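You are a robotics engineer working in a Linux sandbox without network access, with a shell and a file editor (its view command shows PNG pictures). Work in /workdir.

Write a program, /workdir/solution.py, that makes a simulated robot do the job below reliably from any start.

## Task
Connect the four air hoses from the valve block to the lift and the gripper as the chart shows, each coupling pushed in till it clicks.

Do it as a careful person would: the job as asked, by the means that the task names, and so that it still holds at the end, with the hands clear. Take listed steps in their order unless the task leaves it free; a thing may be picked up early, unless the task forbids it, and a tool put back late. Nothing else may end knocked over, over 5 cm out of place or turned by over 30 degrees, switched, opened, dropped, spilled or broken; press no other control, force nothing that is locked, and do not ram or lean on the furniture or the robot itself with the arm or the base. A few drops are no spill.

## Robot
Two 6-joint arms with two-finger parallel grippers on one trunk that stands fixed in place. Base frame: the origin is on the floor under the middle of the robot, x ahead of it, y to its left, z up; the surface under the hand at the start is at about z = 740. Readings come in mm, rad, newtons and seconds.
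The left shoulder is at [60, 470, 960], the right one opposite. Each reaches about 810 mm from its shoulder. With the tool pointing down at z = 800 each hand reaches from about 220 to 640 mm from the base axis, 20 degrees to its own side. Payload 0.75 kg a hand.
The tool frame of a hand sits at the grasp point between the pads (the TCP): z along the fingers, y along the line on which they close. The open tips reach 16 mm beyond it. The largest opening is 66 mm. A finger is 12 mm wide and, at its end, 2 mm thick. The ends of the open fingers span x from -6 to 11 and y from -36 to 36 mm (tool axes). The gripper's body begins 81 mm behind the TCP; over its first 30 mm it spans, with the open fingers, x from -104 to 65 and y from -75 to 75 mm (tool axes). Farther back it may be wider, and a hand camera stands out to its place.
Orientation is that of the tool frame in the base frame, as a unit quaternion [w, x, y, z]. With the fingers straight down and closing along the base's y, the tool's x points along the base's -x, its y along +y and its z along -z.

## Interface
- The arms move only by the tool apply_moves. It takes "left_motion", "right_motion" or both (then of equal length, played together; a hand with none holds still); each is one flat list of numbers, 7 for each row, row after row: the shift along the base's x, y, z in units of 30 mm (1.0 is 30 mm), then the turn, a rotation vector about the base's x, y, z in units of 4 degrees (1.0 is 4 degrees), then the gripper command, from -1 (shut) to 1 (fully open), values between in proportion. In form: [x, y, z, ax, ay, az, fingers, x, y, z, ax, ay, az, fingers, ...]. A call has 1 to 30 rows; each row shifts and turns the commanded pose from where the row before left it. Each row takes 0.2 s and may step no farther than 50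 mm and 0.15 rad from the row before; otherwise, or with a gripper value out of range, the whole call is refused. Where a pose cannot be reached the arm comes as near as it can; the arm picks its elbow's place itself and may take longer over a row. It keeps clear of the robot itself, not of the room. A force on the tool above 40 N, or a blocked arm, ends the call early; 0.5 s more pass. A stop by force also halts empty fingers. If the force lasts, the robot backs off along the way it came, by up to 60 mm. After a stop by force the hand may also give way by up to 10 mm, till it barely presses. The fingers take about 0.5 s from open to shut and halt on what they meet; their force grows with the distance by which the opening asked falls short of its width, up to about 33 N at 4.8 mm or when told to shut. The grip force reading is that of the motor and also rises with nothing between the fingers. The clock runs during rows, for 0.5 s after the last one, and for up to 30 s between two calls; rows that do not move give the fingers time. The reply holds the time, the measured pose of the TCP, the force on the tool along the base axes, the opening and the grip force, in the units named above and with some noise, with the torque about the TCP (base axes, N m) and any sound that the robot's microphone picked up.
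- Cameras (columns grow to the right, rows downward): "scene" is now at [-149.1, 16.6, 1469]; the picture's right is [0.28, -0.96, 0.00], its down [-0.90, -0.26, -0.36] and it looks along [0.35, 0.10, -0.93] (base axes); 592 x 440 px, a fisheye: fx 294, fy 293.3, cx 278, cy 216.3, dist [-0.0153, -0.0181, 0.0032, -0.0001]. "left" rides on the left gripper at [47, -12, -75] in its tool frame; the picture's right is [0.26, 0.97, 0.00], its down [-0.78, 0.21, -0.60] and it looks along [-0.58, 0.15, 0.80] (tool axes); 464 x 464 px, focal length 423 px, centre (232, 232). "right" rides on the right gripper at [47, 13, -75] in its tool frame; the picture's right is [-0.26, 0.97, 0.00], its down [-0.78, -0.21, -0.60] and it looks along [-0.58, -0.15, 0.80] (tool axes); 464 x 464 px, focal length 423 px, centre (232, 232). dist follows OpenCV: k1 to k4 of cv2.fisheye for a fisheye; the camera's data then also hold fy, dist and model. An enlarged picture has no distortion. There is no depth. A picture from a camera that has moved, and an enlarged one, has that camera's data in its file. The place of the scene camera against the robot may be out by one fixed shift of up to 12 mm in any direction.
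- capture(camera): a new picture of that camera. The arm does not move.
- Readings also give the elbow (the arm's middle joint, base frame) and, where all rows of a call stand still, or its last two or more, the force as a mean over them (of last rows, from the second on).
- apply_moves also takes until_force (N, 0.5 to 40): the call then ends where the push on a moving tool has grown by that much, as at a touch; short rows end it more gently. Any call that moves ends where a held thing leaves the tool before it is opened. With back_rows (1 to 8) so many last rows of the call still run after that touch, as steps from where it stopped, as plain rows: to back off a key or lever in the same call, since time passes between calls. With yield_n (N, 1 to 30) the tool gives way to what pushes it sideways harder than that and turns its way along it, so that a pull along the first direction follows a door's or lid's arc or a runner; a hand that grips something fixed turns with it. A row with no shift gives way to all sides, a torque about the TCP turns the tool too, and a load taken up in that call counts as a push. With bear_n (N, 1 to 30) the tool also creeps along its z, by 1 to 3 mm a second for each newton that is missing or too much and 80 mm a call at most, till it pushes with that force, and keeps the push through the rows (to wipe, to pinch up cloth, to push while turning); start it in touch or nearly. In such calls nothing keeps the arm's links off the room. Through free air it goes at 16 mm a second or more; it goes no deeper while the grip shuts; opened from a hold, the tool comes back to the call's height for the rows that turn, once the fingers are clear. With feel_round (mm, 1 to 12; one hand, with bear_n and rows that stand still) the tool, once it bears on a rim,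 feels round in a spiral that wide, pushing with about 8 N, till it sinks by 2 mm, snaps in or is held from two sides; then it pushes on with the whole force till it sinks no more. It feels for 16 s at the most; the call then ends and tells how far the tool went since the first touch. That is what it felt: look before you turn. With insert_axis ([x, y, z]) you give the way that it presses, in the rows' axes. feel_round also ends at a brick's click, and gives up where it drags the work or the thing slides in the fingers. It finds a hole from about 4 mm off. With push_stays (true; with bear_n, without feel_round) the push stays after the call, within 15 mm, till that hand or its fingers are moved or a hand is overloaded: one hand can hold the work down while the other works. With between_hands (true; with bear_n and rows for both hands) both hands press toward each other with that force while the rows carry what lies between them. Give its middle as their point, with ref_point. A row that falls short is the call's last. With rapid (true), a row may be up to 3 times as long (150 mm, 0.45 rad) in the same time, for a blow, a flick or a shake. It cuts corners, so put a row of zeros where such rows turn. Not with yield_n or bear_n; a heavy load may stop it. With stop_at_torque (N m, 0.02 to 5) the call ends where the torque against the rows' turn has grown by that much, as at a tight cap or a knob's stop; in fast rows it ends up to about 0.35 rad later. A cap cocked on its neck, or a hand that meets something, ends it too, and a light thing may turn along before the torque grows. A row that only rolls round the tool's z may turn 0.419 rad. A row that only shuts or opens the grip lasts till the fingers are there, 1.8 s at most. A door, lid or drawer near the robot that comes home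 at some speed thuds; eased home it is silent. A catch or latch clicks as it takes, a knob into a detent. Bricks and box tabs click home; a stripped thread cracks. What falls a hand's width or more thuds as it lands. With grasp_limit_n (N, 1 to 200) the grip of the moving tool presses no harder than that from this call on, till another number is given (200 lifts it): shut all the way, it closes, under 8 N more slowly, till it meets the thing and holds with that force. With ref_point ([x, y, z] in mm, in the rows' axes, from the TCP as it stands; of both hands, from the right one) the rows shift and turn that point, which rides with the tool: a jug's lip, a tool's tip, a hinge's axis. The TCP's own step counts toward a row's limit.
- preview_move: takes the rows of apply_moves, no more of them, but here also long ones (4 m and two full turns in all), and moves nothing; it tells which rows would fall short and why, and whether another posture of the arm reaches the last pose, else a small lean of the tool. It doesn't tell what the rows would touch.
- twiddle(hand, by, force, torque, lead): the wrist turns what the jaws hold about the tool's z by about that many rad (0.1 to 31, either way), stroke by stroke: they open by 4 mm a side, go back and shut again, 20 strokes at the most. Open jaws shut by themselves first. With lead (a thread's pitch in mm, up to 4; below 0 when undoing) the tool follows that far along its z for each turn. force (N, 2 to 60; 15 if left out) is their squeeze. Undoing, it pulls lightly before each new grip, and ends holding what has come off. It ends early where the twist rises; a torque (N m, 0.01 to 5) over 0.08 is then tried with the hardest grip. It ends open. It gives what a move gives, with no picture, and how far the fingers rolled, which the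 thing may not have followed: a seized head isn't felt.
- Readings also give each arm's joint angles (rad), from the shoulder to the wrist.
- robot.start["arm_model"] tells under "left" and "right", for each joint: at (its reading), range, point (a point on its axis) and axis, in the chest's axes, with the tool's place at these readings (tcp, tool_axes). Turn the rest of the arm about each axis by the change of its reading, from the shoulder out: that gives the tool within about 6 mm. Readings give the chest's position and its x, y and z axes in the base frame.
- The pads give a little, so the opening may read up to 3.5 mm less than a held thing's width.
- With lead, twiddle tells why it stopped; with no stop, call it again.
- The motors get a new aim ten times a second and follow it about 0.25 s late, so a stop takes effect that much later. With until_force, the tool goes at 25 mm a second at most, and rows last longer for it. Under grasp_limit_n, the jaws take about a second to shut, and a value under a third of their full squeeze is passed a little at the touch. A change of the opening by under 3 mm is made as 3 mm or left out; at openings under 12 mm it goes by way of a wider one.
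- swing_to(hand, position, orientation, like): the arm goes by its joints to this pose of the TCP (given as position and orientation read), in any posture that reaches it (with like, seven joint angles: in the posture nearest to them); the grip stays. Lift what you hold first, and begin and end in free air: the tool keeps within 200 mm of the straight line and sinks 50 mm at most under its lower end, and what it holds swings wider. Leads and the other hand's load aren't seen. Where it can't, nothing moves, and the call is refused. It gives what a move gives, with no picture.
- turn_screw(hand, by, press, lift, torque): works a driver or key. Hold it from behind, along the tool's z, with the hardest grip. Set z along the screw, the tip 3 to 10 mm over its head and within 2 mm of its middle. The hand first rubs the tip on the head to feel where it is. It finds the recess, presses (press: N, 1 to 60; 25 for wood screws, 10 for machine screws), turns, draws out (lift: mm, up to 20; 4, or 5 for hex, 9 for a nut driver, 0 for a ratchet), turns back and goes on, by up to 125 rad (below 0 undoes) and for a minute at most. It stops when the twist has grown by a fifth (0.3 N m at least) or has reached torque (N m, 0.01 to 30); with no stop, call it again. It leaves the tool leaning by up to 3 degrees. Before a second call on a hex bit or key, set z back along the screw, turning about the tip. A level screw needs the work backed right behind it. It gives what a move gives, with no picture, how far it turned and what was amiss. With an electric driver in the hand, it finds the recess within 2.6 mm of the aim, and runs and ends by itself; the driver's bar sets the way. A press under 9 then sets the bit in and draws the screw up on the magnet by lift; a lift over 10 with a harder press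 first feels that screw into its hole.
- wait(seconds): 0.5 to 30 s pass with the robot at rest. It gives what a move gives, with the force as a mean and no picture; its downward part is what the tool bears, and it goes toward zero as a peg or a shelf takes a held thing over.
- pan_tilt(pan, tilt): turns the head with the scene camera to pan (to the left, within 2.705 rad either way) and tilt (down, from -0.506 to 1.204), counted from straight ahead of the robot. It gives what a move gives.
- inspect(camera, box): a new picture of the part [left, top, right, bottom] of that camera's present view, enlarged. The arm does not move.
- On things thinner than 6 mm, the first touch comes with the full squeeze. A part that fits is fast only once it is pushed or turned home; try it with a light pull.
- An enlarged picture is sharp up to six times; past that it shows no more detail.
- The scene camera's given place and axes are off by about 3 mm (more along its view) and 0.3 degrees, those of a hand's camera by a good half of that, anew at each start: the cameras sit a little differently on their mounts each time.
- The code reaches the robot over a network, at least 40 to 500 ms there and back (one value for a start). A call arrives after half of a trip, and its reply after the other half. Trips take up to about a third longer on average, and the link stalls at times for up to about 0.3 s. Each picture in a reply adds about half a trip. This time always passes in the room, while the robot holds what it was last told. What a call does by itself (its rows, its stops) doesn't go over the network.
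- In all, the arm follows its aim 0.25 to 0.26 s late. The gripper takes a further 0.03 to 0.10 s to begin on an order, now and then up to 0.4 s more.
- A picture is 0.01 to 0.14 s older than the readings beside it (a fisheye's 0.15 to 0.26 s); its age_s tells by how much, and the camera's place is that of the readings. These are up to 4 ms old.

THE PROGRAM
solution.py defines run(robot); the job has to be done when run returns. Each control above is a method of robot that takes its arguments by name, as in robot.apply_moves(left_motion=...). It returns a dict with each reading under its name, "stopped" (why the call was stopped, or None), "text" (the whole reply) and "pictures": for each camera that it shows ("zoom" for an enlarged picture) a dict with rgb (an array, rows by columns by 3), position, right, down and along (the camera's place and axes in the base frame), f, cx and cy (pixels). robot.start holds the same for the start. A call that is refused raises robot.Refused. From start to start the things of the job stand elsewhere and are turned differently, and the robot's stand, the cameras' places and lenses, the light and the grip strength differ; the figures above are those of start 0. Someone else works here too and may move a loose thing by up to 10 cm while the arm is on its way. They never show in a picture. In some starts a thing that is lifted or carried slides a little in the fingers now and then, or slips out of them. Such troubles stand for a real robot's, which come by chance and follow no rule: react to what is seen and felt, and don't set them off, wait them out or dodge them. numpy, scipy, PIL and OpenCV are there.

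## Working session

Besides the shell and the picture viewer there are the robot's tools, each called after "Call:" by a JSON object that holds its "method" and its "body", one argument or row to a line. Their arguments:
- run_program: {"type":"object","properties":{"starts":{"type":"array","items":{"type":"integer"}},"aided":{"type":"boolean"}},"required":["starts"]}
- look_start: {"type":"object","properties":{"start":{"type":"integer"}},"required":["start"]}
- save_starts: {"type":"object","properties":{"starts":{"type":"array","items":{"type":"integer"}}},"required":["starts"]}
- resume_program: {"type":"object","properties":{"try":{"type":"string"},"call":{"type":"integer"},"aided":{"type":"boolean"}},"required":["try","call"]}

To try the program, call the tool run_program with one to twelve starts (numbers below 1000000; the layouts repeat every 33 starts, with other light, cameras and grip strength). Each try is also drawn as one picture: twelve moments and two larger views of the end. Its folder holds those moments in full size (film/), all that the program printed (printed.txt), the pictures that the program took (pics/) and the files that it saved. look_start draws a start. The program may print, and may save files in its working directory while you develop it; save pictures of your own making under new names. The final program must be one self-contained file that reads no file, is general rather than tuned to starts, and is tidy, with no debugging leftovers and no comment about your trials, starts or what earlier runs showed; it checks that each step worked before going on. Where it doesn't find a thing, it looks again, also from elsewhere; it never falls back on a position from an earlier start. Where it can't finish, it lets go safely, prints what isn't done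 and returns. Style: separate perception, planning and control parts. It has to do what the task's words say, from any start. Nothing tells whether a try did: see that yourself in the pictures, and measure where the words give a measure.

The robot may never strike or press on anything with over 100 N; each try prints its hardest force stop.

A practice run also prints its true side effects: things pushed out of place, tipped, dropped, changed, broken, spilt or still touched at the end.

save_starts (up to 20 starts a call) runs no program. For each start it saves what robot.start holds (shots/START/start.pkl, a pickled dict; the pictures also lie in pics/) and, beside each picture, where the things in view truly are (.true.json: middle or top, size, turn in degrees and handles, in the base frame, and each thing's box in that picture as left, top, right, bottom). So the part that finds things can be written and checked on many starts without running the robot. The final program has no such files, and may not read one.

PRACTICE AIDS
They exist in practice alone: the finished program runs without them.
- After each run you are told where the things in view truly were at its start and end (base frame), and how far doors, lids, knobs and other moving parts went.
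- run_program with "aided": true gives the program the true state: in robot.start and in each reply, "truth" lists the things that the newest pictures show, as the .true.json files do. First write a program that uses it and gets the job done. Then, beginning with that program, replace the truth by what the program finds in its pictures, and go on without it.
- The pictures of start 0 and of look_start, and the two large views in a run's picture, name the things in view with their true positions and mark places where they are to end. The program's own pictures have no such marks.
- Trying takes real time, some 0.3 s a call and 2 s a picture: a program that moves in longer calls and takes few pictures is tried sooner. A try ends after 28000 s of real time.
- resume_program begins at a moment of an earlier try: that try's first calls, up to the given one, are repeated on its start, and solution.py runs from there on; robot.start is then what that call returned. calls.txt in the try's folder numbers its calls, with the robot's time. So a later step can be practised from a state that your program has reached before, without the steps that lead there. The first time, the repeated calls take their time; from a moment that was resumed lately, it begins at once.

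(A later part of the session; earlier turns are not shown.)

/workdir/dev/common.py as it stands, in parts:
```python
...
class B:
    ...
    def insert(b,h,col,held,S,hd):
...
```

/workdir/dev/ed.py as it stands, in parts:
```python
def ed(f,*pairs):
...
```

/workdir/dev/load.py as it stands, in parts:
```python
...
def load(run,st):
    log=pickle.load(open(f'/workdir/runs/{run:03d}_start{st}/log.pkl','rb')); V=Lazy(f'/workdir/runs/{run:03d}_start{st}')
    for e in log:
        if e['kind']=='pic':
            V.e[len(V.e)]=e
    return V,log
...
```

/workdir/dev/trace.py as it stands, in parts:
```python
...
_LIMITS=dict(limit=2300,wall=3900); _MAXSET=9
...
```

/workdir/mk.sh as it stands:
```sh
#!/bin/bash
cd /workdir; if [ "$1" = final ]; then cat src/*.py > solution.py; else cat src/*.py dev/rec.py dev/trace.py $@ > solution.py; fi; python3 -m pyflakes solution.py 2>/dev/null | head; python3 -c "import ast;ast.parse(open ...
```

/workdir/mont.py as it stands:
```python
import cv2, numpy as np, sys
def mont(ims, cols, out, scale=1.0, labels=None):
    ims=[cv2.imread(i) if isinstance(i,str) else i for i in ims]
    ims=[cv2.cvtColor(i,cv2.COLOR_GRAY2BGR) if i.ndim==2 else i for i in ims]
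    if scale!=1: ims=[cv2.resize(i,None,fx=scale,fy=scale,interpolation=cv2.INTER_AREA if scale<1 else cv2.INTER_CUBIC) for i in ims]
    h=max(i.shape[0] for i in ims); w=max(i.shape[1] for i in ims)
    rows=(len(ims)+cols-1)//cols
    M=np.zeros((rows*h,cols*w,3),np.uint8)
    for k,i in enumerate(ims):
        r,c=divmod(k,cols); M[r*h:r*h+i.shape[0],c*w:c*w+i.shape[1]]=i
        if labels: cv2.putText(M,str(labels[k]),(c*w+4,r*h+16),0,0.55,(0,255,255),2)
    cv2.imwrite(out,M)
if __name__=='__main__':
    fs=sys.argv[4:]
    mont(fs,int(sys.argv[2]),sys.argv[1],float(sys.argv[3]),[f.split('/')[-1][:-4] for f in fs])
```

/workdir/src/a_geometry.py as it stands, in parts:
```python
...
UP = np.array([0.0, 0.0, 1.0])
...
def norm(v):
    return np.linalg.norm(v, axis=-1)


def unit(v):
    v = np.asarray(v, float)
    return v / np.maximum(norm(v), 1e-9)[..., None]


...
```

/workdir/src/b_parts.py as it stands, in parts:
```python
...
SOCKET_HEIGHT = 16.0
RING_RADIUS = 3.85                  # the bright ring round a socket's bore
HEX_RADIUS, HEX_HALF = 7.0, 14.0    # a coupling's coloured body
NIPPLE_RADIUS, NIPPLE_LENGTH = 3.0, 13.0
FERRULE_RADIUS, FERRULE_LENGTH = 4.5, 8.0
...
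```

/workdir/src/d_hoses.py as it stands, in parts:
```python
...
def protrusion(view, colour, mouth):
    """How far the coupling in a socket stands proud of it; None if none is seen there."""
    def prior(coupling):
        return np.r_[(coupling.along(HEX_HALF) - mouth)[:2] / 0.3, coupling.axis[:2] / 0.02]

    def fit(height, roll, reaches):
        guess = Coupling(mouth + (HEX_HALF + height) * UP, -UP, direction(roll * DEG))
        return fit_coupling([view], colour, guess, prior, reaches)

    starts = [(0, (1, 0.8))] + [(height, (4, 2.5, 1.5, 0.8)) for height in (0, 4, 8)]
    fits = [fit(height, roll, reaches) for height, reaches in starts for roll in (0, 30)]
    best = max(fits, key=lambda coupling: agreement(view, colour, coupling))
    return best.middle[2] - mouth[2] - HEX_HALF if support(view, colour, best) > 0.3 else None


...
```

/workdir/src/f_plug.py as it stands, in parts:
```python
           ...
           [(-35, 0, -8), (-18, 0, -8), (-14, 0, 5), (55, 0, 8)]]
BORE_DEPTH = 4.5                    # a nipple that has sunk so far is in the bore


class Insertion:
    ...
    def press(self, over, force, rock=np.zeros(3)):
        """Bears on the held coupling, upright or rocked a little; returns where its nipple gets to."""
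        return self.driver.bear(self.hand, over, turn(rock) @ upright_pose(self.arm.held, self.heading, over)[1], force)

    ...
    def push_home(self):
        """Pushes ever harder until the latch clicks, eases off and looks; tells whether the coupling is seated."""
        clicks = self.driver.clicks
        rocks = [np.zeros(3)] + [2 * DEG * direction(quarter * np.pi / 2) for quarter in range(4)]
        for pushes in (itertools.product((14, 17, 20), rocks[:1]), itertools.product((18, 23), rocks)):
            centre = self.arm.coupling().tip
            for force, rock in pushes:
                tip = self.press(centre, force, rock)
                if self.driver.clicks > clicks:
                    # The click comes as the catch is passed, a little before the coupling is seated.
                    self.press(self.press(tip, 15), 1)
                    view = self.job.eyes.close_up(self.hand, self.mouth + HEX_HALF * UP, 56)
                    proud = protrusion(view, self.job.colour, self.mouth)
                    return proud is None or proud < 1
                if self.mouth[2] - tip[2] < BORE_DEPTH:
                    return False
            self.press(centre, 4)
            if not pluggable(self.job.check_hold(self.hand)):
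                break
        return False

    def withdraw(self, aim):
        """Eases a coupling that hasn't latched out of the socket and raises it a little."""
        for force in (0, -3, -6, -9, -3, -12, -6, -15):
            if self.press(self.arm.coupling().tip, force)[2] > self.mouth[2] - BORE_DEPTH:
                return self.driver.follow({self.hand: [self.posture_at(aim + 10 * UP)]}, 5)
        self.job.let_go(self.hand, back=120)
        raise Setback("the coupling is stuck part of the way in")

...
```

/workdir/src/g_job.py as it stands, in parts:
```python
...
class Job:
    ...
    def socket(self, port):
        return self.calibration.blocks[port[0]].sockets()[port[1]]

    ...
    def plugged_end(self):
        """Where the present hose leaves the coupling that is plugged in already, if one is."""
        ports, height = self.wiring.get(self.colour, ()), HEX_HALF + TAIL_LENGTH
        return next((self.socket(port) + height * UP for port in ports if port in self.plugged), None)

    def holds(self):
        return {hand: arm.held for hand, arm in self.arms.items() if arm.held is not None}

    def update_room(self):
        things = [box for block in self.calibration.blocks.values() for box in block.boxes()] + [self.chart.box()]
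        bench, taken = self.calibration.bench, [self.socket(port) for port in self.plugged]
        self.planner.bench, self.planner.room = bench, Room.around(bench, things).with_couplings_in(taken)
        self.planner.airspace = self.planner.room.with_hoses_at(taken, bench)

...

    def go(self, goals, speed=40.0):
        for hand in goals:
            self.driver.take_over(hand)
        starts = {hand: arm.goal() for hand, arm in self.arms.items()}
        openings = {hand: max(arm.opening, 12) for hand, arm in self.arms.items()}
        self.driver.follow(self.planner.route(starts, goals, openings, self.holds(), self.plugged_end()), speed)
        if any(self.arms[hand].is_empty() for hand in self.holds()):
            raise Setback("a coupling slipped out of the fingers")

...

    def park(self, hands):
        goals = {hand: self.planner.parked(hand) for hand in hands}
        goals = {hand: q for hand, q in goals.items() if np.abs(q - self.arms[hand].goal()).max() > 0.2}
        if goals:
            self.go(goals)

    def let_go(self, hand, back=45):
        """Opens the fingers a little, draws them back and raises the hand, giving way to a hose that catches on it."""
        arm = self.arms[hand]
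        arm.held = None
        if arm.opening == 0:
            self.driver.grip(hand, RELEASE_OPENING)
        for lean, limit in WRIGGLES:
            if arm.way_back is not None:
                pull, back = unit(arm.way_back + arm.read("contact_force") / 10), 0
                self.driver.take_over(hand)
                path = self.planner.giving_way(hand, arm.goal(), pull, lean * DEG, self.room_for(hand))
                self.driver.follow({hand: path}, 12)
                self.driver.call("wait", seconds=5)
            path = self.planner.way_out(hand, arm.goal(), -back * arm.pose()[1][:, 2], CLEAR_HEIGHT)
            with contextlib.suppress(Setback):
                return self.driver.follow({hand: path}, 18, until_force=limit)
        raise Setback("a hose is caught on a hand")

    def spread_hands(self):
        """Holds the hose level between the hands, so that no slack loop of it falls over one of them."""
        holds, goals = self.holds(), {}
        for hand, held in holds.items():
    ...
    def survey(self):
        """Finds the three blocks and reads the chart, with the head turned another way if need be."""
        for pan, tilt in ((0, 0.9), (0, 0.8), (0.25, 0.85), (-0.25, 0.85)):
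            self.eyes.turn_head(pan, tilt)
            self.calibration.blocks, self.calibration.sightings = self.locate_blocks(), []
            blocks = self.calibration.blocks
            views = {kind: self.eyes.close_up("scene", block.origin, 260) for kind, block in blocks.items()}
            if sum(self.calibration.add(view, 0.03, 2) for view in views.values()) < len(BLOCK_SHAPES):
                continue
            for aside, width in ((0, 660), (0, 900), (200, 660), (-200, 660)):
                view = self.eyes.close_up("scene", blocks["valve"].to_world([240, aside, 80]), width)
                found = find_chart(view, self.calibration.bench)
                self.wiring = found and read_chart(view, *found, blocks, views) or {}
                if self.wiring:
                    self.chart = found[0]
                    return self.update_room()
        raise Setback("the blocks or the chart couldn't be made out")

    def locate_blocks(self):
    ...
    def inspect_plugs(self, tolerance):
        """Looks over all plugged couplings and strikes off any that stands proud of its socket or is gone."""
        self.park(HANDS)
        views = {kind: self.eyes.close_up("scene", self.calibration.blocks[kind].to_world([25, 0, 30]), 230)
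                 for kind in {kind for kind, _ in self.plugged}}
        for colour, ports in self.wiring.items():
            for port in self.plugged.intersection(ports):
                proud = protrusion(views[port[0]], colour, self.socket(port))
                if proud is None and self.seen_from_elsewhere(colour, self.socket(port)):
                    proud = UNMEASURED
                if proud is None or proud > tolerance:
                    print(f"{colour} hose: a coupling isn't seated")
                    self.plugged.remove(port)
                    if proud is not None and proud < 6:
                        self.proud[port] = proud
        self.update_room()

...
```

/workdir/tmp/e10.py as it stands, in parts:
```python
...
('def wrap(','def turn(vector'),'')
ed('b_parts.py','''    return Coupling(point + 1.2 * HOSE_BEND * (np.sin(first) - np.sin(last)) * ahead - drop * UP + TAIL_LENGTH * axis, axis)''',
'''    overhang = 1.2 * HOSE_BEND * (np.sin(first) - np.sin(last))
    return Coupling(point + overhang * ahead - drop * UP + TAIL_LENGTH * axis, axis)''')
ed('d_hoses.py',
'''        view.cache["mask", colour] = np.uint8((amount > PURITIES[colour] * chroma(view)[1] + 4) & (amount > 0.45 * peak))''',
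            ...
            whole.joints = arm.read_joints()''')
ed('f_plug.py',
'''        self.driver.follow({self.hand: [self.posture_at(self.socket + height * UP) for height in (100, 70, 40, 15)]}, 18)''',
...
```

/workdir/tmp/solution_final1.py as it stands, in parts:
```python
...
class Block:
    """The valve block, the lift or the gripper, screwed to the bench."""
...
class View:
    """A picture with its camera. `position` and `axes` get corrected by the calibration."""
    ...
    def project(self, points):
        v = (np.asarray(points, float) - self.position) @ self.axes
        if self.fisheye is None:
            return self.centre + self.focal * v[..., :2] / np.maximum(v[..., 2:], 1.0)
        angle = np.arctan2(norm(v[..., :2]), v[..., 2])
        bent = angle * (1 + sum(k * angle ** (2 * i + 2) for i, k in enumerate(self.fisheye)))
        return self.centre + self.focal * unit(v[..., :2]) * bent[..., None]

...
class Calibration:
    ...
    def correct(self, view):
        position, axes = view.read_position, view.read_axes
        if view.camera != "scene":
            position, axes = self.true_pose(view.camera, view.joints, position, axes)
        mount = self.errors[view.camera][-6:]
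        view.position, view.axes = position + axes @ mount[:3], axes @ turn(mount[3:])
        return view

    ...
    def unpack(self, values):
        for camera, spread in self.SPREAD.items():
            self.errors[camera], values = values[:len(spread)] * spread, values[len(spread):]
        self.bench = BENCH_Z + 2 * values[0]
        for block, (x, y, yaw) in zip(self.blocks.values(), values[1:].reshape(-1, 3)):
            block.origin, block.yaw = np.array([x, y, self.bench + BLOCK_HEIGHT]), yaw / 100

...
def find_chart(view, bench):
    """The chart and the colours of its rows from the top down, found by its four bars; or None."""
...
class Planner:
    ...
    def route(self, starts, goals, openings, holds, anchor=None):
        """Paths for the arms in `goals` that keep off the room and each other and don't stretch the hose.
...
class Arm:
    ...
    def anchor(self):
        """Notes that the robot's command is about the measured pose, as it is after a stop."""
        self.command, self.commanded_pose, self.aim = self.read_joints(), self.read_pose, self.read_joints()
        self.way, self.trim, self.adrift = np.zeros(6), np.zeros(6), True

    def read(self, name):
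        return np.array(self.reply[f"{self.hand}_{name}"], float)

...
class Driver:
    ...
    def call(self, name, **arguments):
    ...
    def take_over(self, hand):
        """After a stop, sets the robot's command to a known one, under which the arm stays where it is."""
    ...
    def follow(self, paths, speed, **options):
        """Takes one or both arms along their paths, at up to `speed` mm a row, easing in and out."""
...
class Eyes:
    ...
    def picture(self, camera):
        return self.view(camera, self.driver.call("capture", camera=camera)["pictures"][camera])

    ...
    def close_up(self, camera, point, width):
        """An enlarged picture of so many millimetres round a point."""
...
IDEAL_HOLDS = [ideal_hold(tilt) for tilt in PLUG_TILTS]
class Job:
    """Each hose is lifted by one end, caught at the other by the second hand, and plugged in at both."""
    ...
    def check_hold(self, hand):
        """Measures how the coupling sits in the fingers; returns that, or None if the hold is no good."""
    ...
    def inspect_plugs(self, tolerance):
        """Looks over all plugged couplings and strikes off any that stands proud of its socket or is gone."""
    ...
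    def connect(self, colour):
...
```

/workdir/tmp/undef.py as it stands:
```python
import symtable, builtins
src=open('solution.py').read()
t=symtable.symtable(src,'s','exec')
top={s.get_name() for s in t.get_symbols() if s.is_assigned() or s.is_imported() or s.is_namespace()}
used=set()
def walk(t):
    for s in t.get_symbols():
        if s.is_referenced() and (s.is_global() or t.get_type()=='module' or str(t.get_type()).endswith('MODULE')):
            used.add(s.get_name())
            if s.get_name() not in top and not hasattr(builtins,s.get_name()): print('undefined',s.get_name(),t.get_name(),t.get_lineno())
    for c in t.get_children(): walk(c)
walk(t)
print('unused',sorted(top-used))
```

```bash
cd /workdir && cat src/f_arm.py; cat dev/rec.py
```

```text
# ======================================================================================
# Control: arms
# ======================================================================================

FIRM_GAP = 10.0, 13.6               # what the fingers read on a hex body, from across its flats to across its corners
HOSE_GAP = 0.8, 6.0


class Arm:
    """Readings and command of one arm. Postures are true ones, that is, with the calibration applied."""

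    STIFFNESS = np.array([58.0, 280.0, 240.0, 57.0, 57.0, 57.0]) * 1000     # N mm for one rad

    def __init__(self, hand, calibration, reply):
        self.hand, self.calibration, self.kinematics = hand, calibration, calibration.kinematics[hand]
        self.take_in(reply)
        self.opening = float(self.read("finger_gap"))
        self.held = None                # the coupling between the fingers, in the tool's frame
        self.firm = False               # whether it is held well enough for plugging
        self.stops = 0                  # how often the arm has been stopped since it took hold
        self.way_back = None            # if the last move was stopped: the direction from which the hand came
        self.sighting_errors = []       # where bores were felt, from where this hand's camera had placed them
        self.anchor()

    def anchor(self):
        """Notes that the robot's command is about the measured pose, as it is after a stop."""
        self.command, self.commanded_pose, self.aim = self.read_joints(), self.read_pose, self.read_joints()
        self.way, self.trim, self.adrift = np.zeros(6), np.zeros(6), True

    def read(self, name):
        return np.array(self.reply[f"{self.hand}_{name}"], float)

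    def take_in(self, reply):
        self.reply = reply
        self.read_pose = self.read("position"), Rotation.from_quat(np.roll(self.read("orientation"), -1)).as_matrix()

    def read_joints(self):
        """The joint readings, refined with the more finely read pose of the tool."""
        q = self.read("joint angles")[JOINTS]
        return q + self.kinematics.step(q, *self.read_pose, damping=150.0)

    def pose(self):
        return self.calibration.true_pose(self.hand, self.read_joints(), *self.read_pose)

    def posture(self):
        return self.read_joints() + self.calibration.offsets(self.hand)

    def goal(self):
        """The posture that the present command stands for."""
        return self.aim + self.calibration.offsets(self.hand)

    def is_empty(self):
        return self.read("finger_gap") < HOSE_GAP[0]

    def coupling(self):
        return self.held.moved(*self.pose())

    def sag_and_slack(self, q):
        """How far gravity bends each joint, and how far friction holds it back."""
        k = self.kinematics
        elbow, wrist, tcp, _, _ = k.chain(q)
        levers = np.diff([k.shoulder, elbow, wrist, tcp], axis=0) @ direction(q[0] * k.sign[0]) / [300, 300, 200]
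        sag = np.r_[0, levers @ [15, 10.3, 5.5], levers @ [0, 10.9, 0.85], -0.039 * k.jacobian(q)[2, 3:5], 0]
        return sag / 1000, np.array([5.7, max(0.66 * abs(sag[1]), 4), 6.9, 2, 1.5, 4]) / 1000

    def command_for(self, q, way=None):
        """The command that brings the arm to posture q; `way` is the sense in which each joint gets there."""
        aim = q - self.calibration.offsets(self.hand)
        if way is None:
            way = np.where(np.abs(aim - self.aim) > 2e-4, np.sign(aim - self.aim), self.way)
        self.trim = np.where(way == self.way, self.trim, 0)
        self.aim, self.way = aim, way
        sag, slack = self.sag_and_slack(q)
        return np.clip(aim - sag + way * slack + self.trim, self.kinematics.low + 0.01, self.kinematics.high - 0.01)

    def way_toward(self, q, heading):
        """The sense in which each joint turns when the tool moves in this direction; 0 if it hardly turns."""
        position, axes = self.kinematics.pose(q)
        rates = self.kinematics.step(q, position + heading, axes)
        return np.sign(rates) * (np.abs(rates) > 2e-4)


class Driver:
    """All calls to the robot go through here."""

    def __init__(self, robot, calibration):
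        self.robot, self.clicks, self.time = robot, 0, robot.start["time_s"]
        self.arms = {hand: Arm(hand, calibration, robot.start) for hand in HANDS}

    def call(self, name, **arguments):
        try:
            reply = getattr(self.robot, name)(**arguments)
        except self.robot.Refused as refusal:
            raise Setback(f"{name} was refused: {refusal}") from refusal
        self.clicks += bool(re.search(r"heard:.*(snap|click)", reply.get("text") or ""))
        if "left_position" in reply:
            self.time = reply["time_s"]
            for arm in self.arms.values():
                arm.take_in(reply)
        return reply

    def take_over(self, hand):
        """After a stop, sets the robot's command to a known one, under which the arm stays where it is."""
        arm = self.arms[hand]
        if not arm.adrift:
            return
        command = arm.command_for(arm.posture(), np.zeros(6))
        position, axes = arm.kinematics.pose(command)
        with contextlib.suppress(Setback):
            reply = self.call("swing_to", hand=hand, position=position.tolist(), like=np.insert(command, 2, 0).tolist(),
                              orientation=np.roll(Rotation.from_matrix(axes).as_quat(), 1).tolist())
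            arm.command, arm.commanded_pose, arm.adrift = command, (position, axes), False
            if reply["stopped"]:
                arm.anchor()

    def rows(self, hand, commands):
        arm = self.arms[hand]
        poses = [arm.commanded_pose] + [arm.kinematics.pose(command) for command in commands]
        return np.array([[*(p1 - p0) / 30, *turn_vector(r1 @ r0.T) / (4 * DEG), np.clip(arm.opening / 33 - 1, -1, 1)]
                         for (p0, r0), (p1, r1) in zip(poses, poses[1:])])

    def send(self, commands, **options):
        """Plays the joint commands of one or both hands, splitting steps that are too long for one row."""
        rows = np.array([self.rows(hand, joints) for hand, joints in commands.items()])
        parts = 1 + np.int32(np.maximum(norm(rows[..., :3]) / 1.5, norm(rows[..., 3:6]) / 1.9).max(axis=0))
        commands = {hand: np.vstack([np.linspace(a, b, count + 1)[1:] for a, b, count
                                     in zip([self.arms[hand].command, *joints], joints, parts)])
                    for hand, joints in commands.items()}
        for first in range(0, parts.sum(), 30):
            batch = {hand: joints[first:first + 30] for hand, joints in commands.items()}
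            motions = {f"{hand}_motion": self.rows(hand, joints).ravel().tolist() for hand, joints in batch.items()}
            origins = {hand: self.arms[hand].pose()[0] for hand in batch}
            reply = self.call("apply_moves", **motions, **options)
            trouble = reply["stopped"] or "out of reach" in reply["text"] and "a pose was out of reach"
            for hand, joints in batch.items():
                arm = self.arms[hand]
                arm.command, arm.commanded_pose, arm.way_back = joints[-1], arm.kinematics.pose(joints[-1]), None
                if trouble:
                    arm.anchor()
                    arm.stops, arm.way_back = arm.stops + 1, unit(origins[hand] - arm.pose()[0])
            if trouble:
                raise Setback(trouble)

    def follow(self, paths, speed, **options):
        """Takes one or both arms along their paths, at up to `speed` mm a row, easing in and out."""
        def lengths(hand):
            poses = [self.arms[hand].kinematics.pose(q) for q in paths[hand]]
            return [max(norm(p1 - p0), 280 * norm(turn_vector(r1 @ r0.T)), 180 * np.abs(change).max(), 1e-3)
                    for (p0, r0), (p1, r1), change in zip(poses, poses[1:], np.diff(paths[hand], axis=0))]

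        paths = {hand: np.array([self.arms[hand].goal(), *path]) for hand, path in paths.items()}
        covered = np.cumsum([0, *np.max([lengths(hand) for hand in paths], axis=0)])
        count = int(1.5 * covered[-1] / speed) + 3
        legs = math.ceil(count / 26)
        t = np.linspace(0, 1, math.ceil(count / legs) + 1)[1:]
        for leg in range(legs):
            marks = (leg + np.r_[t * t * (3 - 2 * t), 1, 1]) / legs * covered[-1]
            postures = {hand: np.array([np.interp(marks, covered, joint) for joint in path.T]).T
                        for hand, path in paths.items()}
            self.send({hand: [self.arms[hand].command_for(q) for q in postures[hand]] for hand in paths}, **options)

    def settle(self, hand, q, heading, point, tolerance):
        """Brings a point of the tool to its place in posture q, each joint's slack taken up for a move on."""
        arm = self.arms[hand]
        position, axes = arm.kinematics.pose(q)
        way = np.where(arm.way_toward(q, heading) < 0, -1.0, 1.0)
        back = way * (2 * arm.sag_and_slack(q)[1] + 0.003)
        for gain in (0.9, 0.6, 0.5, 0.4, 0.4):
            command = arm.command_for(q, way)
            self.send({hand: [command - back * share for share in (1, 1, 0.6, 0.3, 0.12, 0, 0, 0)]})
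            here, turned = arm.pose()
            arm.trim += gain * arm.kinematics.step(arm.posture(), position, axes)
            miss = here + turned @ point - position - axes @ point
            if norm(miss - 0.6 * heading * (heading @ miss)) < tolerance:
                return

    def creep(self, hand, q, rows):
        """Goes on from `settle` to a posture close by."""
        arm = self.arms[hand]
        shares = np.r_[np.sin(np.linspace(0, np.pi / 2, rows + 1)[1:]), 1, 1]
        way = arm.way_toward(q, unit(arm.kinematics.pose(q)[0] - arm.kinematics.pose(arm.goal())[0]))
        self.send({hand: [arm.command_for(step, way) for step in arm.goal() + np.outer(shares, q - arm.goal())]})

    def ease_off(self, hand):
        """Stops pressing on whatever the hand has come down on."""
        arm = self.arms[hand]
        if arm.read("contact_force")[2] > 9:
            self.send({hand: [arm.command_for(arm.posture(), arm.way)] * 2})

    def grip(self, hand, opening):
        """Sets the fingers and returns the opening that they reach."""
        arm = self.arms[hand]
        arm.opening = opening
        self.send({hand: [arm.command] * 3})
        return float(arm.read("finger_gap"))

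    def bear(self, hand, over, axes, force):
        """Pushes the held coupling down with this force (below zero: pulls), keeping its nipple over a point.

        The joints are springs, so a force is a command that lies beyond the pose. Returns the nipple's place."""
        arm = self.arms[hand]
        tip = np.r_[over[:2], arm.coupling().tip[2]]
        q = arm.posture()
        q = q + arm.kinematics.step(q, tip - axes @ arm.held.tip, axes)
        command = arm.command_for(q, np.sign(force) * arm.way_toward(q, -UP))
        command = command - force * arm.kinematics.jacobian(q, tip)[2] / arm.STIFFNESS
        try:
            self.send({hand: [(arm.command + command) / 2] + [command] * 3})
        except Setback:
            self.take_over(hand)
            if arm.is_empty():
                raise
        return arm.coupling().tip


# ======================================================================================
# Control: cameras
# ======================================================================================

class Eyes:
    """Takes pictures and hands them over as calibrated views."""

    def __init__(self, driver, calibration, start):
        self.driver, self.calibration = driver, calibration
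        self.whole = {camera: View(camera, picture) for camera, picture in start["pictures"].items()}
        self.mounts = {}
        for hand, arm in driver.arms.items():
            (position, axes), view = arm.read_pose, self.whole[hand]
            self.mounts[hand] = axes.T @ (view.read_position - position), axes.T @ view.read_axes

    def view(self, camera, picture):
        view = View(camera, picture)
        if camera in HANDS:
            # A hand's picture also tells where that hand has come to rest since the last reading.
            arm, (place, mount) = self.driver.arms[camera], self.mounts[camera]
            axes = view.read_axes @ mount.T
            arm.read_pose = view.read_position - axes @ place, axes
            view.joints = arm.read_joints()
        return self.calibration.correct(view)

    def picture(self, camera):
        return self.view(camera, self.driver.call("capture", camera=camera)["pictures"][camera])

    def turn_head(self, pan, tilt):
        self.driver.call("pan_tilt", pan=pan, tilt=tilt)
        self.driver.call("wait", seconds=0.5)
        self.whole["scene"] = self.picture("scene")

    def close_up(self, camera, point, width):
        """An enlarged picture of so many millimetres round a point."""
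        whole = self.whole[camera]
        if camera in HANDS:
            arm, (place, mount) = self.driver.arms[camera], self.mounts[camera]
            position, axes = arm.read_pose
            whole.read_position, whole.read_axes = position + axes @ place, axes @ mount
            whole.joints = arm.read_joints()
        self.calibration.correct(whole)
        half = min(width / 2 * whole.focal[0] / norm(point - whole.position), whole.size.min() / 2 - 1)
        middle = np.clip(whole.project(point), half + 0.5, whole.size - half - 0.5)
        reply = self.driver.call("inspect", camera=camera, box=np.r_[middle - half, middle + half].tolist())
        return self.view(camera, reply["pictures"]["zoom"])
"""Development only: records the calls of a try."""
import pickle, time, numpy as np
np.set_printoptions(precision=2, suppress=True, linewidth=200)
class Enough(BaseException): pass
class Rec:
    def __init__(s,robot,limit=1200,wall=1800):
        s.r=robot; s.start=robot.start; s.Refused=robot.Refused; s.log=[]; s.last=robot.start; s.tag=''; s.n=0; s.npic=0
        s.limit=robot.start['time_s']+limit; s.t0=time.time(); s.wall=wall
    def __getattr__(s,name):
        def call(**kw):
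            if s.last['time_s']>s.limit or time.time()-s.t0>s.wall or s.n>1600: raise Enough()
            r=getattr(s.r,name)(**kw); s.n+=1
            if name in('capture','inspect'):
                c=kw['camera']; s.npic+=1; p=r['pictures'][c if name=='capture' else 'zoom']
                s.log.append(dict(kind='pic',n=s.n,c=c,tag=s.tag,box=kw.get('box'),pic={k:v for k,v in p.items() if k!='rgb'},truth=r.get('truth'),r={k:v for k,v in s.last.items() if k not in('pictures','truth','text')}))
            else:
                if 'time_s' in r: s.last=r
                s.log.append(dict(kind=name,n=s.n,kw=kw,tag=s.tag,r={k:v for k,v in r.items() if k not in('pictures',)}))
                extra=[l for l in r['text'].split('\n') if not l.startswith(('time_s','left_','right_','chest','head','stops so far','left joints','right joints'))]
                if extra: s.say('   !',*extra)
            return r
        return call
    def save(s): pickle.dump(s.log,open('log.pkl','wb'))
```

```bash
cd /workdir && cp -r src tmp/src_038 && cat dev/ed.py && python3 - <<'E'
import sys; sys.path.insert(0,'dev')
from ed import ed
ed('b_parts.py','''RING_RADIUS = 3.85                  # the bright ring round a socket's bore
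''','''RING_RADIUS = 3.85                  # the bright ring round a socket's bore
SEAT_DEPTH = 0.6                    # a seated coupling's body reaches so far below that ring
''')
ed('d_hoses.py','''    return best.middle[2] - mouth[2] - HEX_HALF if support''','''    return best.middle[2] - HEX_HALF - mouth[2] + SEAT_DEPTH if support''')
ed('f_plug.py','''        """Pushes ever harder until the latch clicks, eases off and looks; tells whether the coupling is seated."""''','''        """Pushes ever harder until the latch clicks; tells whether the coupling is seated."""''',
'''                    # The click comes as the catch is passed, a little before the coupling is seated.
                    self.press(self.press(tip, 15), 1)
                    view = self.job.eyes.close_up(self.hand, self.mouth + HEX_HALF * UP, 56)
                    proud = protrusion(view, self.job.colour, self.mouth)
                    return proud is None or proud < 1
''','''                    return self.seat(tip)
''','''    def withdraw(self, aim):
''','''    def seat(self, tip):
        """The click comes a little before the coupling is home: pushes on, eases off and looks, until it is flush."""
        for force in (15, 19, 22):
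            tip = self.press(self.press(tip, force), 1)
            view = self.job.eyes.close_up(self.hand, self.mouth + HEX_HALF * UP, 56)
            proud = protrusion(view, self.job.colour, self.mouth)
            if proud is not None and proud < FLUSH:
                return True
        return proud is None or proud < LATCHED

    def withdraw(self, aim):
''','''BORE_DEPTH = 4.5                    # a nipple that has sunk so far is in the bore
''','''BORE_DEPTH = 4.5                    # a nipple that has sunk so far is in the bore
FLUSH, LATCHED = 0.6, 1.6           # how far a coupling may seem to stand proud: when home, and when held by its latch
''')
E
grep -n "UNMEASURED\|TOLERANCES\|self.proud" src/*.py; grep -n "def way_out" -A45 src/e_plan.py; grep -n "def giving_way" -A22 src/e_plan.py; grep -n "def route" -A45 src/e_plan.py
```

```text
def ed(f,*pairs):
    f='/workdir/src/'+f; s=open(f).read()
    for a,b in zip(pairs[::2],pairs[1::2]):
        if isinstance(a,tuple):
            i=s.index(a[0]); j=s.index(a[1],i); s=s[:i]+b+s[j:]
        else:
            assert s.count(a)==1,(s.count(a),a); s=s.replace(a,b)
    open(f,'w').write(s)
src/g_job.py:13:TOLERANCES = (0.8, 1.2, 2.0, 2.0)   # how far a coupling may seem to stand proud, after one round and another
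src/g_job.py:14:UNMEASURED = 1.0                    # what is assumed of a coupling whose seat is hidden
src/g_job.py:29:        self.chart, self.wiring, self.plugged, self.proud = None, {}, set(), {}
src/g_job.py:411:                    proud = UNMEASURED
src/g_job.py:416:                        self.proud[port] = proud
src/g_job.py:430:        coupling = Coupling(socket + (HEX_HALF + self.proud.pop(port)) * UP, -UP)
src/g_job.py:447:            port = next((port for port in sockets if port in self.proud), None)
src/g_job.py:515:        for tolerance in TOLERANCES:
185:    def way_out(self, hand, q, shift=np.zeros(3), height=TRAVEL_HEIGHT):
186-        """Postures that first move the tool by `shift` and then straight up to this height over the bench."""
187-        path = self.line(hand, q, shift)
188-        rise = self.bench + height - self.kinematics[hand].pose(path[-1])[0][2]
189-        return path + self.line(hand, path[-1], max(rise, 0) * UP)[1:]
190-
191-    def giving_way(self, hand, q, pull, lean, room):
192-        """Postures that slacken a hose caught on the hand, then tip the hand to this lean where there is room."""
193-        def free_part(path):
194-            return path[:1] + list(itertools.takewhile(
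195-                lambda posture: room.ease(self.spheres(hand, posture, RELEASE_OPENING)) > 0.6, path[1:]))
196-
197-        ahead = self.kinematics[hand].pose(q)[1][:, 2]
198-        path = free_part(self.line(hand, q, pull * [70, 70, 20]))
199-        swivel = turn_vector(turn_between(ahead, tool_axes(heading_of(ahead), lean)[:, 2]))
200-        return path + free_part(self.line(hand, path[-1], np.zeros(3), swivel))
201-
202-    def parked(self, hand):
203-        side = SIDE[hand]
204-        return self.kinematics[hand].solve(np.array([300, 520 * side, 1020]), tool_axes(-70 * DEG * side, 10 * DEG))
205-
206-    def viewpoints(self, hand, target, distance, attitudes, room):
207-        """Postures that show the target to a hand's camera, each from a new direction.
208-
209-        An attitude is the tool's heading, from the arm's own direction outward, and its lean, in degrees."""
210-        kinematics, (place, mount) = self.kinematics[hand], self.mounts[hand]
211-        sights = []
212-        for swing, lean in attitudes:
213-            axes = tool_axes(heading_of(target - kinematics.shoulder) + SIDE[hand] * swing * DEG, lean * DEG)
214-            sight = axes @ mount @ unit([0, -0.08, 1])
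215-            local = hand_spheres(hand, 66)
216-            for far in distance + np.arange(0, 200, 10):
217-                middles = target - far * sight + (local[:, :3] - place) @ axes.T
218-                if middles[:, 2].min() > self.bench + 135 and min(self.airspace.distance(middles) - local[:, 3]) > 30:
219-                    break
220-            q = kinematics.solve(target - far * sight - axes @ place, axes)
221-            if q is None or q[2] > MOST_FOLD or any(sight @ earlier > np.cos(22 * DEG) for earlier in sights):
222-                continue
223-            in_view = room.distance(target - np.arange(60, far, 10)[:, None] * sight).min() > 4
224-            if in_view and room.gaps(self.spheres(hand, q, 66)).min() > 30:
225-                sights.append(sight)
226-                yield q
227-
228-    def insertion(self, hand, held, socket, room, only=None):
229-        """(cost, heading) of the best way to push the held coupling into the socket; or of one heading `only`."""
230-        kinematics, stand, best = self.kinematics[hand], Room([ROBOT_STAND]), (HOPELESS, None)
191:    def giving_way(self, hand, q, pull, lean, room):
192-        """Postures that slacken a hose caught on the hand, then tip the hand to this lean where there is room."""
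193-        def free_part(path):
194-            return path[:1] + list(itertools.takewhile(
195-                lambda posture: room.ease(self.spheres(hand, posture, RELEASE_OPENING)) > 0.6, path[1:]))
196-
197-        ahead = self.kinematics[hand].pose(q)[1][:, 2]
198-        path = free_part(self.line(hand, q, pull * [70, 70, 20]))
199-        swivel = turn_vector(turn_between(ahead, tool_axes(heading_of(ahead), lean)[:, 2]))
200-        return path + free_part(self.line(hand, path[-1], np.zeros(3), swivel))
201-
202-    def parked(self, hand):
203-        side = SIDE[hand]
204-        return self.kinematics[hand].solve(np.array([300, 520 * side, 1020]), tool_axes(-70 * DEG * side, 10 * DEG))
205-
206-    def viewpoints(self, hand, target, distance, attitudes, room):
207-        """Postures that show the target to a hand's camera, each from a new direction.
208-
209-        An attitude is the tool's heading, from the arm's own direction outward, and its lean, in degrees."""
210-        kinematics, (place, mount) = self.kinematics[hand], self.mounts[hand]
211-        sights = []
212-        for swing, lean in attitudes:
213-            axes = tool_axes(heading_of(target - kinematics.shoulder) + SIDE[hand] * swing * DEG, lean * DEG)
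409:    def route(self, starts, goals, openings, holds, anchor=None):
410-        """Paths for the arms in `goals` that keep off the room and each other and don't stretch the hose.
411-
412-        `anchor` is the hose's plugged end, if it has one."""
413-        t = np.linspace(0, 1, 25)[:, None]
414-
415-        @functools.lru_cache(None)
416-        def option(hand, index):
417-            kinematics = self.kinematics[hand]
418-            path = starts[hand] + t * (goals.get(hand, starts[hand]) - starts[hand])
419-            path = np.clip(path + (4 * t * (1 - t)) ** 0.7 * self.BULGES[index], kinematics.low, kinematics.high)
420-            path[1:-1, 2] = np.clip(path[1:-1, 2], kinematics.crank + 0.22, max(MOST_FOLD, *path[[0, -1], 2]))
421-            spheres = np.array([self.spheres(hand, q, openings[hand], holds.get(hand)) for q in path])
422-            tails = [holds[hand].moved(*kinematics.pose(q)).tail for q in path] if hand in holds else None
423-            hoses = min(lack(self.airspace.gaps(spheres).min(axis=1), 20) / 4, 15)
424-            return path, spheres, max(lack(self.room.gaps(spheres).min(axis=1), 30), hoses), tails
425-
426-        def lack(margins, wanted):
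427-            return max(min(wanted, margins[0] - 2, margins[-1] - 2) - margins.min(), 0)
428-
429-        def trouble(choice):
430-            (_, left, left_lack, left_tails), (_, right, right_lack, right_tails) = map(option, HANDS, choice)
431-            ends = [np.array(end) for end in (left_tails, right_tails, anchor) if end is not None]
432-            stretch = lack(tether(holds) - norm(ends[0] - ends[1]), 0) if len(ends) > 1 else 0
433-            return max(left_lack, right_lack, lack(spheres_apart(left, right), 35), stretch)
434-
435-        bulges = (range(len(self.BULGES) if hand in goals else 1) for hand in HANDS)
436-        choices = sorted(itertools.product(*bulges), key=sum)
437-        best = next((choice for choice in choices if trouble(choice) == 0), None) or min(choices, key=trouble)
438-        if trouble(best) > 18:
439-            raise Setback("no clear way for the arms")
440-        return {hand: option(hand, index)[0] for hand, index in zip(HANDS, best) if hand in goals}
```

Call:
{"method": "save_starts", "body": {
  "starts": [301,305]
}}

```text
shots/301: start.pkl, pics/000_scene.true.json, pics/000_right.true.json, pics/000_left.true.json
shots/305: start.pkl, pics/000_scene.true.json, pics/000_right.true.json, pics/000_left.true.json
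```

```bash
cd /workdir && python3 - <<'E'
import sys; sys.path.insert(0,'dev')
from ed import ed
ed('g_job.py',
'''TOLERANCES = (0.8, 1.2, 2.0, 2.0)   # how far a coupling may seem to stand proud, after one round and another
UNMEASURED = 1.0                    # what is assumed of a coupling whose seat is hidden
''','''TOLERANCES = (FLUSH, 1.0, LATCHED, LATCHED)     # for the inspection after one round and another
UNMEASURED = 0.8                    # how far a coupling is taken to stand proud where its seat is hidden
''',
'''    def go(self, goals, speed=40.0):''','''    def go(self, goals, speed=40.0, **options):''',
'''        self.driver.follow(self.planner.route(starts, goals, openings, self.holds(), self.plugged_end()), speed)
''','''        paths = self.planner.route(starts, goals, openings, self.holds(), self.plugged_end())
        self.driver.follow(paths, speed, **options)
''',
'''    def park(self, hands):''','''    def park(self, hands, **options):''',
'''            self.go(goals)

    def let_go''','''            self.go(goals, **options)

    def let_go''',
'''        arm.held = None
        if arm.opening == 0:''','''        arm.held, caught = None, False
        if arm.opening == 0:''',
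'''                pull, back = unit(arm.way_back + arm.read("contact_force") / 10), 0
''','''                pull, back, caught = unit(arm.way_back + arm.read("contact_force") / 10), 0, True
''',
'''                return self.driver.follow({hand: path}, 18, until_force=limit)
''','''                self.driver.follow({hand: path}, 18, until_force=limit)
                if caught:
                    # The hose may be only slack, not off.
                    self.park([hand], until_force=limit + 6)
                return
''',
('''        for colour, ports in self.wiring.items():
            for port in self.plugged.intersection(ports):''','''        self.update_room()

    def seen_from_elsewhere'''),
'''        heights = {(colour, port): protrusion(views[port[0]], colour, self.socket(port))
                   for colour, ports in self.wiring.items() for port in self.plugged.intersection(ports)}
        # What most couplings have in common is the camera's error.
        common = np.clip(np.median([0, *(height for height in heights.values() if height is not None)]), -0.5, 0.3)
        for (colour, port), height in heights.items():
            if height is not None:
                proud = height - common
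            else:
                proud = UNMEASURED if self.seen_from_elsewhere(colour, self.socket(port)) else np.inf
            if proud > tolerance:
                print(f"{colour} hose: a coupling isn't seated")
                self.plugged.remove(port)
                if proud < 6:
                    self.proud[port] = proud
''')
E
cat > tmp/short.py <<'E'
_LIMITS.update(limit=82)
E
./mk.sh tmp/short.py && python3 tmp/undef.py
```

```text
unused ['sys']
```

Call:
{"method": "run_program", "body": {
  "starts": [301,305],
  "aided": true
}}

```text
start 301: the program ran to its end; ended at 87 s after 40 calls; force stops 0; side effects: none; picture: runs/040_start301/film.png
truly, at the start (base frame, mm): yellow hose middle [450.0, 277.0, 743.0]; yellow coupling middle [354.0, 334.0, 746.0], turned -107.0 degrees; yellow coupling middle [338.0, 284.0, 746.0], turned -107.0 degrees; green hose middle [371.0, -168.0, 743.0]; green coupling middle [262.0, -143.0, 746.0], turned -90.0 degrees; green coupling middle [262.0, -195.0, 746.0], turned -90.0 degrees; blue hose middle [357.0, 373.0, 746.0]; blue coupling middle [247.0, 355.0, 746.0], turned -65.0 degrees; blue coupling middle [269.0, 308.0, 746.0], turned -65.0 degrees; red hose middle [363.0, -309.0, 743.0]; red coupling middle [252.0, -305.0, 746.0], turned -79.0 degrees; red coupling middle [262.0, -356.0, 746.0], turned -79.0 degrees; hose chart middle [687.0, 150.0, 873.0], turned -101.0 degrees
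truly, at the end (base frame, mm): yellow hose middle [450.0, 277.0, 743.0]; yellow coupling middle [354.0, 334.0, 746.0], turned -107.0 degrees; yellow coupling middle [338.0, 284.0, 746.0], turned -107.0 degrees; green hose middle [371.0, -168.0, 743.0]; green coupling middle [262.0, -143.0, 746.0], turned -90.0 degrees; green coupling middle [262.0, -195.0, 746.0], turned -90.0 degrees; blue hose middle [357.0, 373.0, 746.0]; blue coupling middle [247.0, 355.0, 746.0], turned -65.0 degrees; blue coupling middle [269.0, 308.0, 746.0], turned -65.0 degrees; red hose middle [363.0, -309.0, 743.0]; red coupling middle [252.0, -305.0, 746.0], turned -79.0 degrees; red coupling middle [262.0, -356.0, 746.0], turned -79.0 degrees; hose chart middle [687.0, 150.0, 873.0], turned -101.0 degrees; yellow agar plate middle [389.0, -857.0, 754.0], turned -77.0 degrees; blue-capped pot middle [479.0, -857.0, 781.0], turned -90.0 degrees
cut off by the development guard

start 305: the program ran to its end; ended at 88 s after 40 calls; force stops 0; side effects: none; picture: runs/040_start305/film.png
truly, at the start (base frame, mm): yellow hose middle [455.0, 217.0, 743.0]; yellow coupling middle [377.0, 298.0, 746.0], turned -123.0 degrees; yellow coupling middle [350.0, 254.0, 746.0], turned -119.0 degrees; green hose middle [444.0, -393.0, 743.0]; green coupling middle [347.0, -338.0, 746.0], turned -107.0 degrees; green coupling middle [332.0, -388.0, 746.0], turned -107.0 degrees; blue hose middle [463.0, 143.0, 744.0]; blue coupling middle [357.0, 170.0, 746.0], turned -92.0 degrees; blue coupling middle [352.0, 122.0, 746.0], turned -89.0 degrees; red hose middle [481.0, -572.0, 743.0]
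truly, at the end (base frame, mm): yellow hose middle [455.0, 217.0, 743.0]; yellow coupling middle [377.0, 298.0, 746.0], turned -123.0 degrees; yellow coupling middle [350.0, 254.0, 746.0], turned -119.0 degrees; green hose middle [444.0, -393.0, 743.0]; green coupling middle [347.0, -338.0, 746.0], turned -107.0 degrees; green coupling middle [332.0, -388.0, 746.0], turned -107.0 degrees; blue hose middle [463.0, 143.0, 744.0]; blue coupling middle [352.0, 122.0, 746.0], turned -89.0 degrees; red hose middle [481.0, -572.0, 743.0]; red coupling middle [405.0, -490.0, 746.0], turned -124.0 degrees; red coupling middle [377.0, -533.0, 746.0], turned -124.0 degrees; notebook middle [749.0, -540.0, 746.0], turned -96.0 degrees
cut off by the development guard
```

```bash
cd /workdir && cat > tmp/off.py <<'E'
import glob,json,pickle,cv2,numpy as np
exec(''.join(open(f).read() for f in sorted(glob.glob('src/*.py'))))
W=dict(yellow=[('valve',0),('lift',1)],green=[('valve',1),('lift',0)],blue=[('valve',2),('gripper',1)],red=[('valve',3),('gripper',0)])
for st,pics in ((301,[484,485,486]),(305,[538,539,540]),(305,[562,563,564])):
    class R: start=pickle.load(open(f'shots/{st}/start.pkl','rb'))
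    job=Job(R); kinds,x=pickle.load(open(f'runs/040_start{st}/cal.pkl','rb'))
    job.calibration.blocks={k:Block(k,[0,0,0],0) for k in kinds}; job.calibration.unpack(x)
    for n in pics:
        f=f'runs/038_start{st}/pics/{n}_zoom'
        v=job.calibration.correct(View('scene',dict(json.load(open(f+'.json')),rgb=np.ascontiguousarray(cv2.imread(f+'.png')[...,::-1]))))
        kind=min(kinds,key=lambda k:norm(v.project(job.calibration.blocks[k].origin)-v.size/2))
        print(st,n,kind,[(c,round(protrusion(v,c,job.socket(p)),2)) for c in W for p in W[c] if p[0]==kind])
E
python3 tmp/off.py
cat > tmp/r4.py <<'E'
def _job(robot,st,colour,plugged):
    WIRING=dict(yellow=[('valve',0),('lift',1)],green=[('valve',1),('lift',0)],blue=[('valve',2),('gripper',1)],red=[('valve',3),('gripper',0)])
    now=robot.start; robot.start=pickle.load(open(f'/workdir/shots/{st}/start.pkl','rb')); job=Job(robot); robot.start=now
    kinds,x=pickle.load(open(f'/workdir/runs/040_start{st}/cal.pkl','rb'))
    job.calibration.blocks={k:Block(k,[0,0,0],0) for k in kinds}; job.calibration.unpack(x)
    job.wiring=WIRING; job.colour=colour; job.plugged=set(p for c in plugged for p in (WIRING[c] if isinstance(c,str) else [c]))
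    job.driver.call('wait',seconds=0.5); job.eyes.whole['scene']=job.eyes.picture('scene')
    import json
    f=f'/workdir/runs/038_start{st}/pics/012_zoom'
    v=job.calibration.correct(View('scene',dict(json.load(open(f+'.json')),rgb=np.ascontiguousarray(cv2.imread(f+'.png')[...,::-1]))))
    job.chart=find_chart(v,job.calibration.bench)[0]
    for h,a in job.arms.items():
        a.anchor(); g=float(a.read('finger_gap')); a.opening=0 if g<15 else round(g)
        if g<15: a.held=IDEAL_HOLDS[0]; a.firm=True; job.check_hold(h); job.check_hold(h)
        job.driver.take_over(h)
    job.update_room(); return job
def _run(robot):
    t=robot.start['time_s']
    if t>900:
        job=_job(robot,301,'green',['red','green','blue','yellow'])
        job.inspect_plugs(FLUSH); job.connect('green'); job.inspect_plugs(1.0)
    else:
        job=_job(robot,305,'yellow',['red','blue',('valve',0)])
        look=lambda: job.eyes.close_up('scene',np.array([420,-150,900.]),600)
        f=job.driver.follow
        def ff(*a,**k):
            try: return f(*a,**k)
            finally: look()
        look(); job.driver.follow=ff
        job.let_go('right',back=120); job.park(['right'])
E
./mk.sh tmp/r4.py
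```

```text
301 484 gripper [('blue', np.float64(-0.22)), ('red', np.float64(-0.3))]
301 485 valve [('yellow', np.float64(-0.3)), ('green', np.float64(1.22)), ('blue', np.float64(-0.38)), ('red', np.float64(-0.17))]
301 486 lift [('yellow', np.float64(0.44)), ('green', np.float64(0.28))]
305 538 gripper [('blue', np.float64(-0.05)), ('red', np.float64(1.83))]
305 539 valve [('yellow', np.float64(0.19)), ('green', np.float64(0.03)), ('blue', np.float64(-0.17)), ('red', np.float64(0.3))]
305 540 lift [('yellow', np.float64(-0.14)), ('green', np.float64(0.01))]
305 562 gripper [('blue', np.float64(-0.04)), ('red', np.float64(0.75))]
305 563 valve [('yellow', np.float64(0.19)), ('green', np.float64(0.04)), ('blue', np.float64(-0.17)), ('red', np.float64(0.35))]
305 564 lift [('yellow', np.float64(-0.13)), ('green', np.float64(0.02))]
```

Call:
{"method": "resume_program", "body": {
  "try": "038_start305",
  "call": 344,
  "aided": true
}}

```text
start 305: the program ran to its end; ended at 833 s after 17 calls; force stops 0; side effects: air yellow hose a is still touched; picture: runs/041_start305/film.png
truly, at the start (base frame, mm): yellow hose middle [455.0, 217.0, 743.0]; yellow coupling middle [377.0, 298.0, 746.0], turned -123.0 degrees; yellow coupling middle [350.0, 254.0, 746.0], turned -119.0 degrees; green hose middle [444.0, -393.0, 743.0]; green coupling middle [347.0, -338.0, 746.0], turned -107.0 degrees; green coupling middle [332.0, -388.0, 746.0], turned -107.0 degrees; blue hose middle [463.0, 143.0, 744.0]; blue coupling middle [357.0, 170.0, 746.0], turned -92.0 degrees; blue coupling middle [352.0, 122.0, 746.0], turned -89.0 degrees; red hose middle [481.0, -572.0, 743.0]
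truly, at the end (base frame, mm): yellow hose middle [322.0, 108.0, 910.0]; yellow coupling middle [339.0, 6.0, 808.0], turned 50.0 degrees; green hose middle [444.0, -393.0, 743.0]; green coupling middle [347.0, -338.0, 746.0], turned -107.0 degrees; green coupling middle [332.0, -388.0, 746.0], turned -107.0 degrees; blue hose middle [442.0, -193.0, 818.0]; blue coupling middle [484.0, -115.0, 808.0], turned -159.0 degrees; blue coupling middle [339.0, -214.0, 808.0], turned 23.0 degrees; red hose middle [410.0, -147.0, 904.0]; red coupling middle [484.0, -165.0, 808.0], turned -65.0 degrees; red coupling middle [339.0, -158.0, 808.0], turned 154.0 degrees
```

```bash
cd /workdir; cut -c1-220 runs/041_start305/trace.txt; ls runs/041_start305/pics | grep png | tail -9 | tr '\n' ' '; python3 - <<'E'
import cv2,glob
from mont import mont
fs=sorted(glob.glob('runs/041_start305/pics/*.png'),key=lambda f:int(f.split('/')[-1].split('_')[0]))[-6:]
mont([cv2.resize(cv2.imread(f),(460,460),interpolation=cv2.INTER_AREA) for f in fs],3,'tmp/e1.png',1,[f.split('/')[-1] for f in fs])
E
```

```text
   3  779.8 p2    check_hold  left -> C[ 4.1 -0.4 16.4][0.82 0.   0.57] tilt34.8 along0.1 tip[26.3 -0.4 31.8]
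   4  779.8 p3    check_hold  left -> C[ 4.1 -0.4 16.4][ 0.82 -0.    0.57] tilt34.6 along0.1 tip[26.4 -0.4 31.7]
   7  783.6 p4 let_go  right
   8  794.2 p4    ! stopped in row 20 (right hand): the force on the tool changed by as much as was asked; the commanded pose now lies on the row's line, as far along as the tool got
   8  794.2 p4 SETBACK stopped in row 20 (right hand): the force on the tool changed by as much as was asked; the commanded pose now lies on the row's line, as far along as the tool got
  10  795.5 p5 giving_way  right  [-0.2  0.4 -0.9] 1.48 
  10  795.5 p5    giving_way  ->  [374. -96. 967.][358. -68. 949.][-0.36  0.93 -0.09]
  17  832.4 p8 END cpu 3 wall 153 plugged 5
394_scene.png 395_zoom.png 396_zoom.png 399_zoom.png 401_zoom.png 404_zoom.png 407_zoom.png 410_zoom.png 
```

Call:
{"method": "resume_program", "body": {
  "try": "038_start301",
  "call": 434,
  "aided": true
}}

```text
start 301: the program ran to its end; ended at 1053 s after 19 calls; force stops 0; side effects: none; picture: runs/042_start301/film.png
truly, at the start (base frame, mm): yellow hose middle [450.0, 277.0, 743.0]; yellow coupling middle [354.0, 334.0, 746.0], turned -107.0 degrees; yellow coupling middle [338.0, 284.0, 746.0], turned -107.0 degrees; green hose middle [371.0, -168.0, 743.0]; green coupling middle [262.0, -143.0, 746.0], turned -90.0 degrees; green coupling middle [262.0, -195.0, 746.0], turned -90.0 degrees; blue hose middle [357.0, 373.0, 746.0]; blue coupling middle [247.0, 355.0, 746.0], turned -65.0 degrees; blue coupling middle [269.0, 308.0, 746.0], turned -65.0 degrees; red hose middle [363.0, -309.0, 743.0]; red coupling middle [252.0, -305.0, 746.0], turned -79.0 degrees; red coupling middle [262.0, -356.0, 746.0], turned -79.0 degrees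; hose chart middle [687.0, 150.0, 873.0], turned -101.0 degrees
truly, at the end (base frame, mm): yellow hose middle [373.0, 104.0, 814.0]; yellow coupling middle [289.0, 156.0, 808.0], turned 67.0 degrees; yellow coupling middle [434.0, 135.0, 808.0], turned -149.0 degrees; green hose middle [361.0, 138.0, 810.0]; green coupling middle [434.0, 85.0, 808.0], turned -58.0 degrees; blue hose middle [396.0, -31.0, 815.0]; red hose middle [376.0, 39.0, 819.0]; yellow agar plate middle [389.0, -857.0, 754.0], turned -77.0 degrees; blue-capped pot middle [479.0, -857.0, 781.0], turned -90.0 degrees
green hose: a coupling isn't seated
                 ~~~~~^^^^^^^^^^^^^^^^^^^^^^^^^^
  File "solution.py", line 2405, in _bear
    return f"d{(r-_G['mouth']).round(1)} rot{(turn_vector(a.pose()[1]@axes.T)/DEG).round(1)} F{F.round(0)} gap{a.read('finger_gap')} clk{d.clicks} "+_truth(j,r)
                  ~~^^^^^^^^^
KeyError: 'mouth'
```

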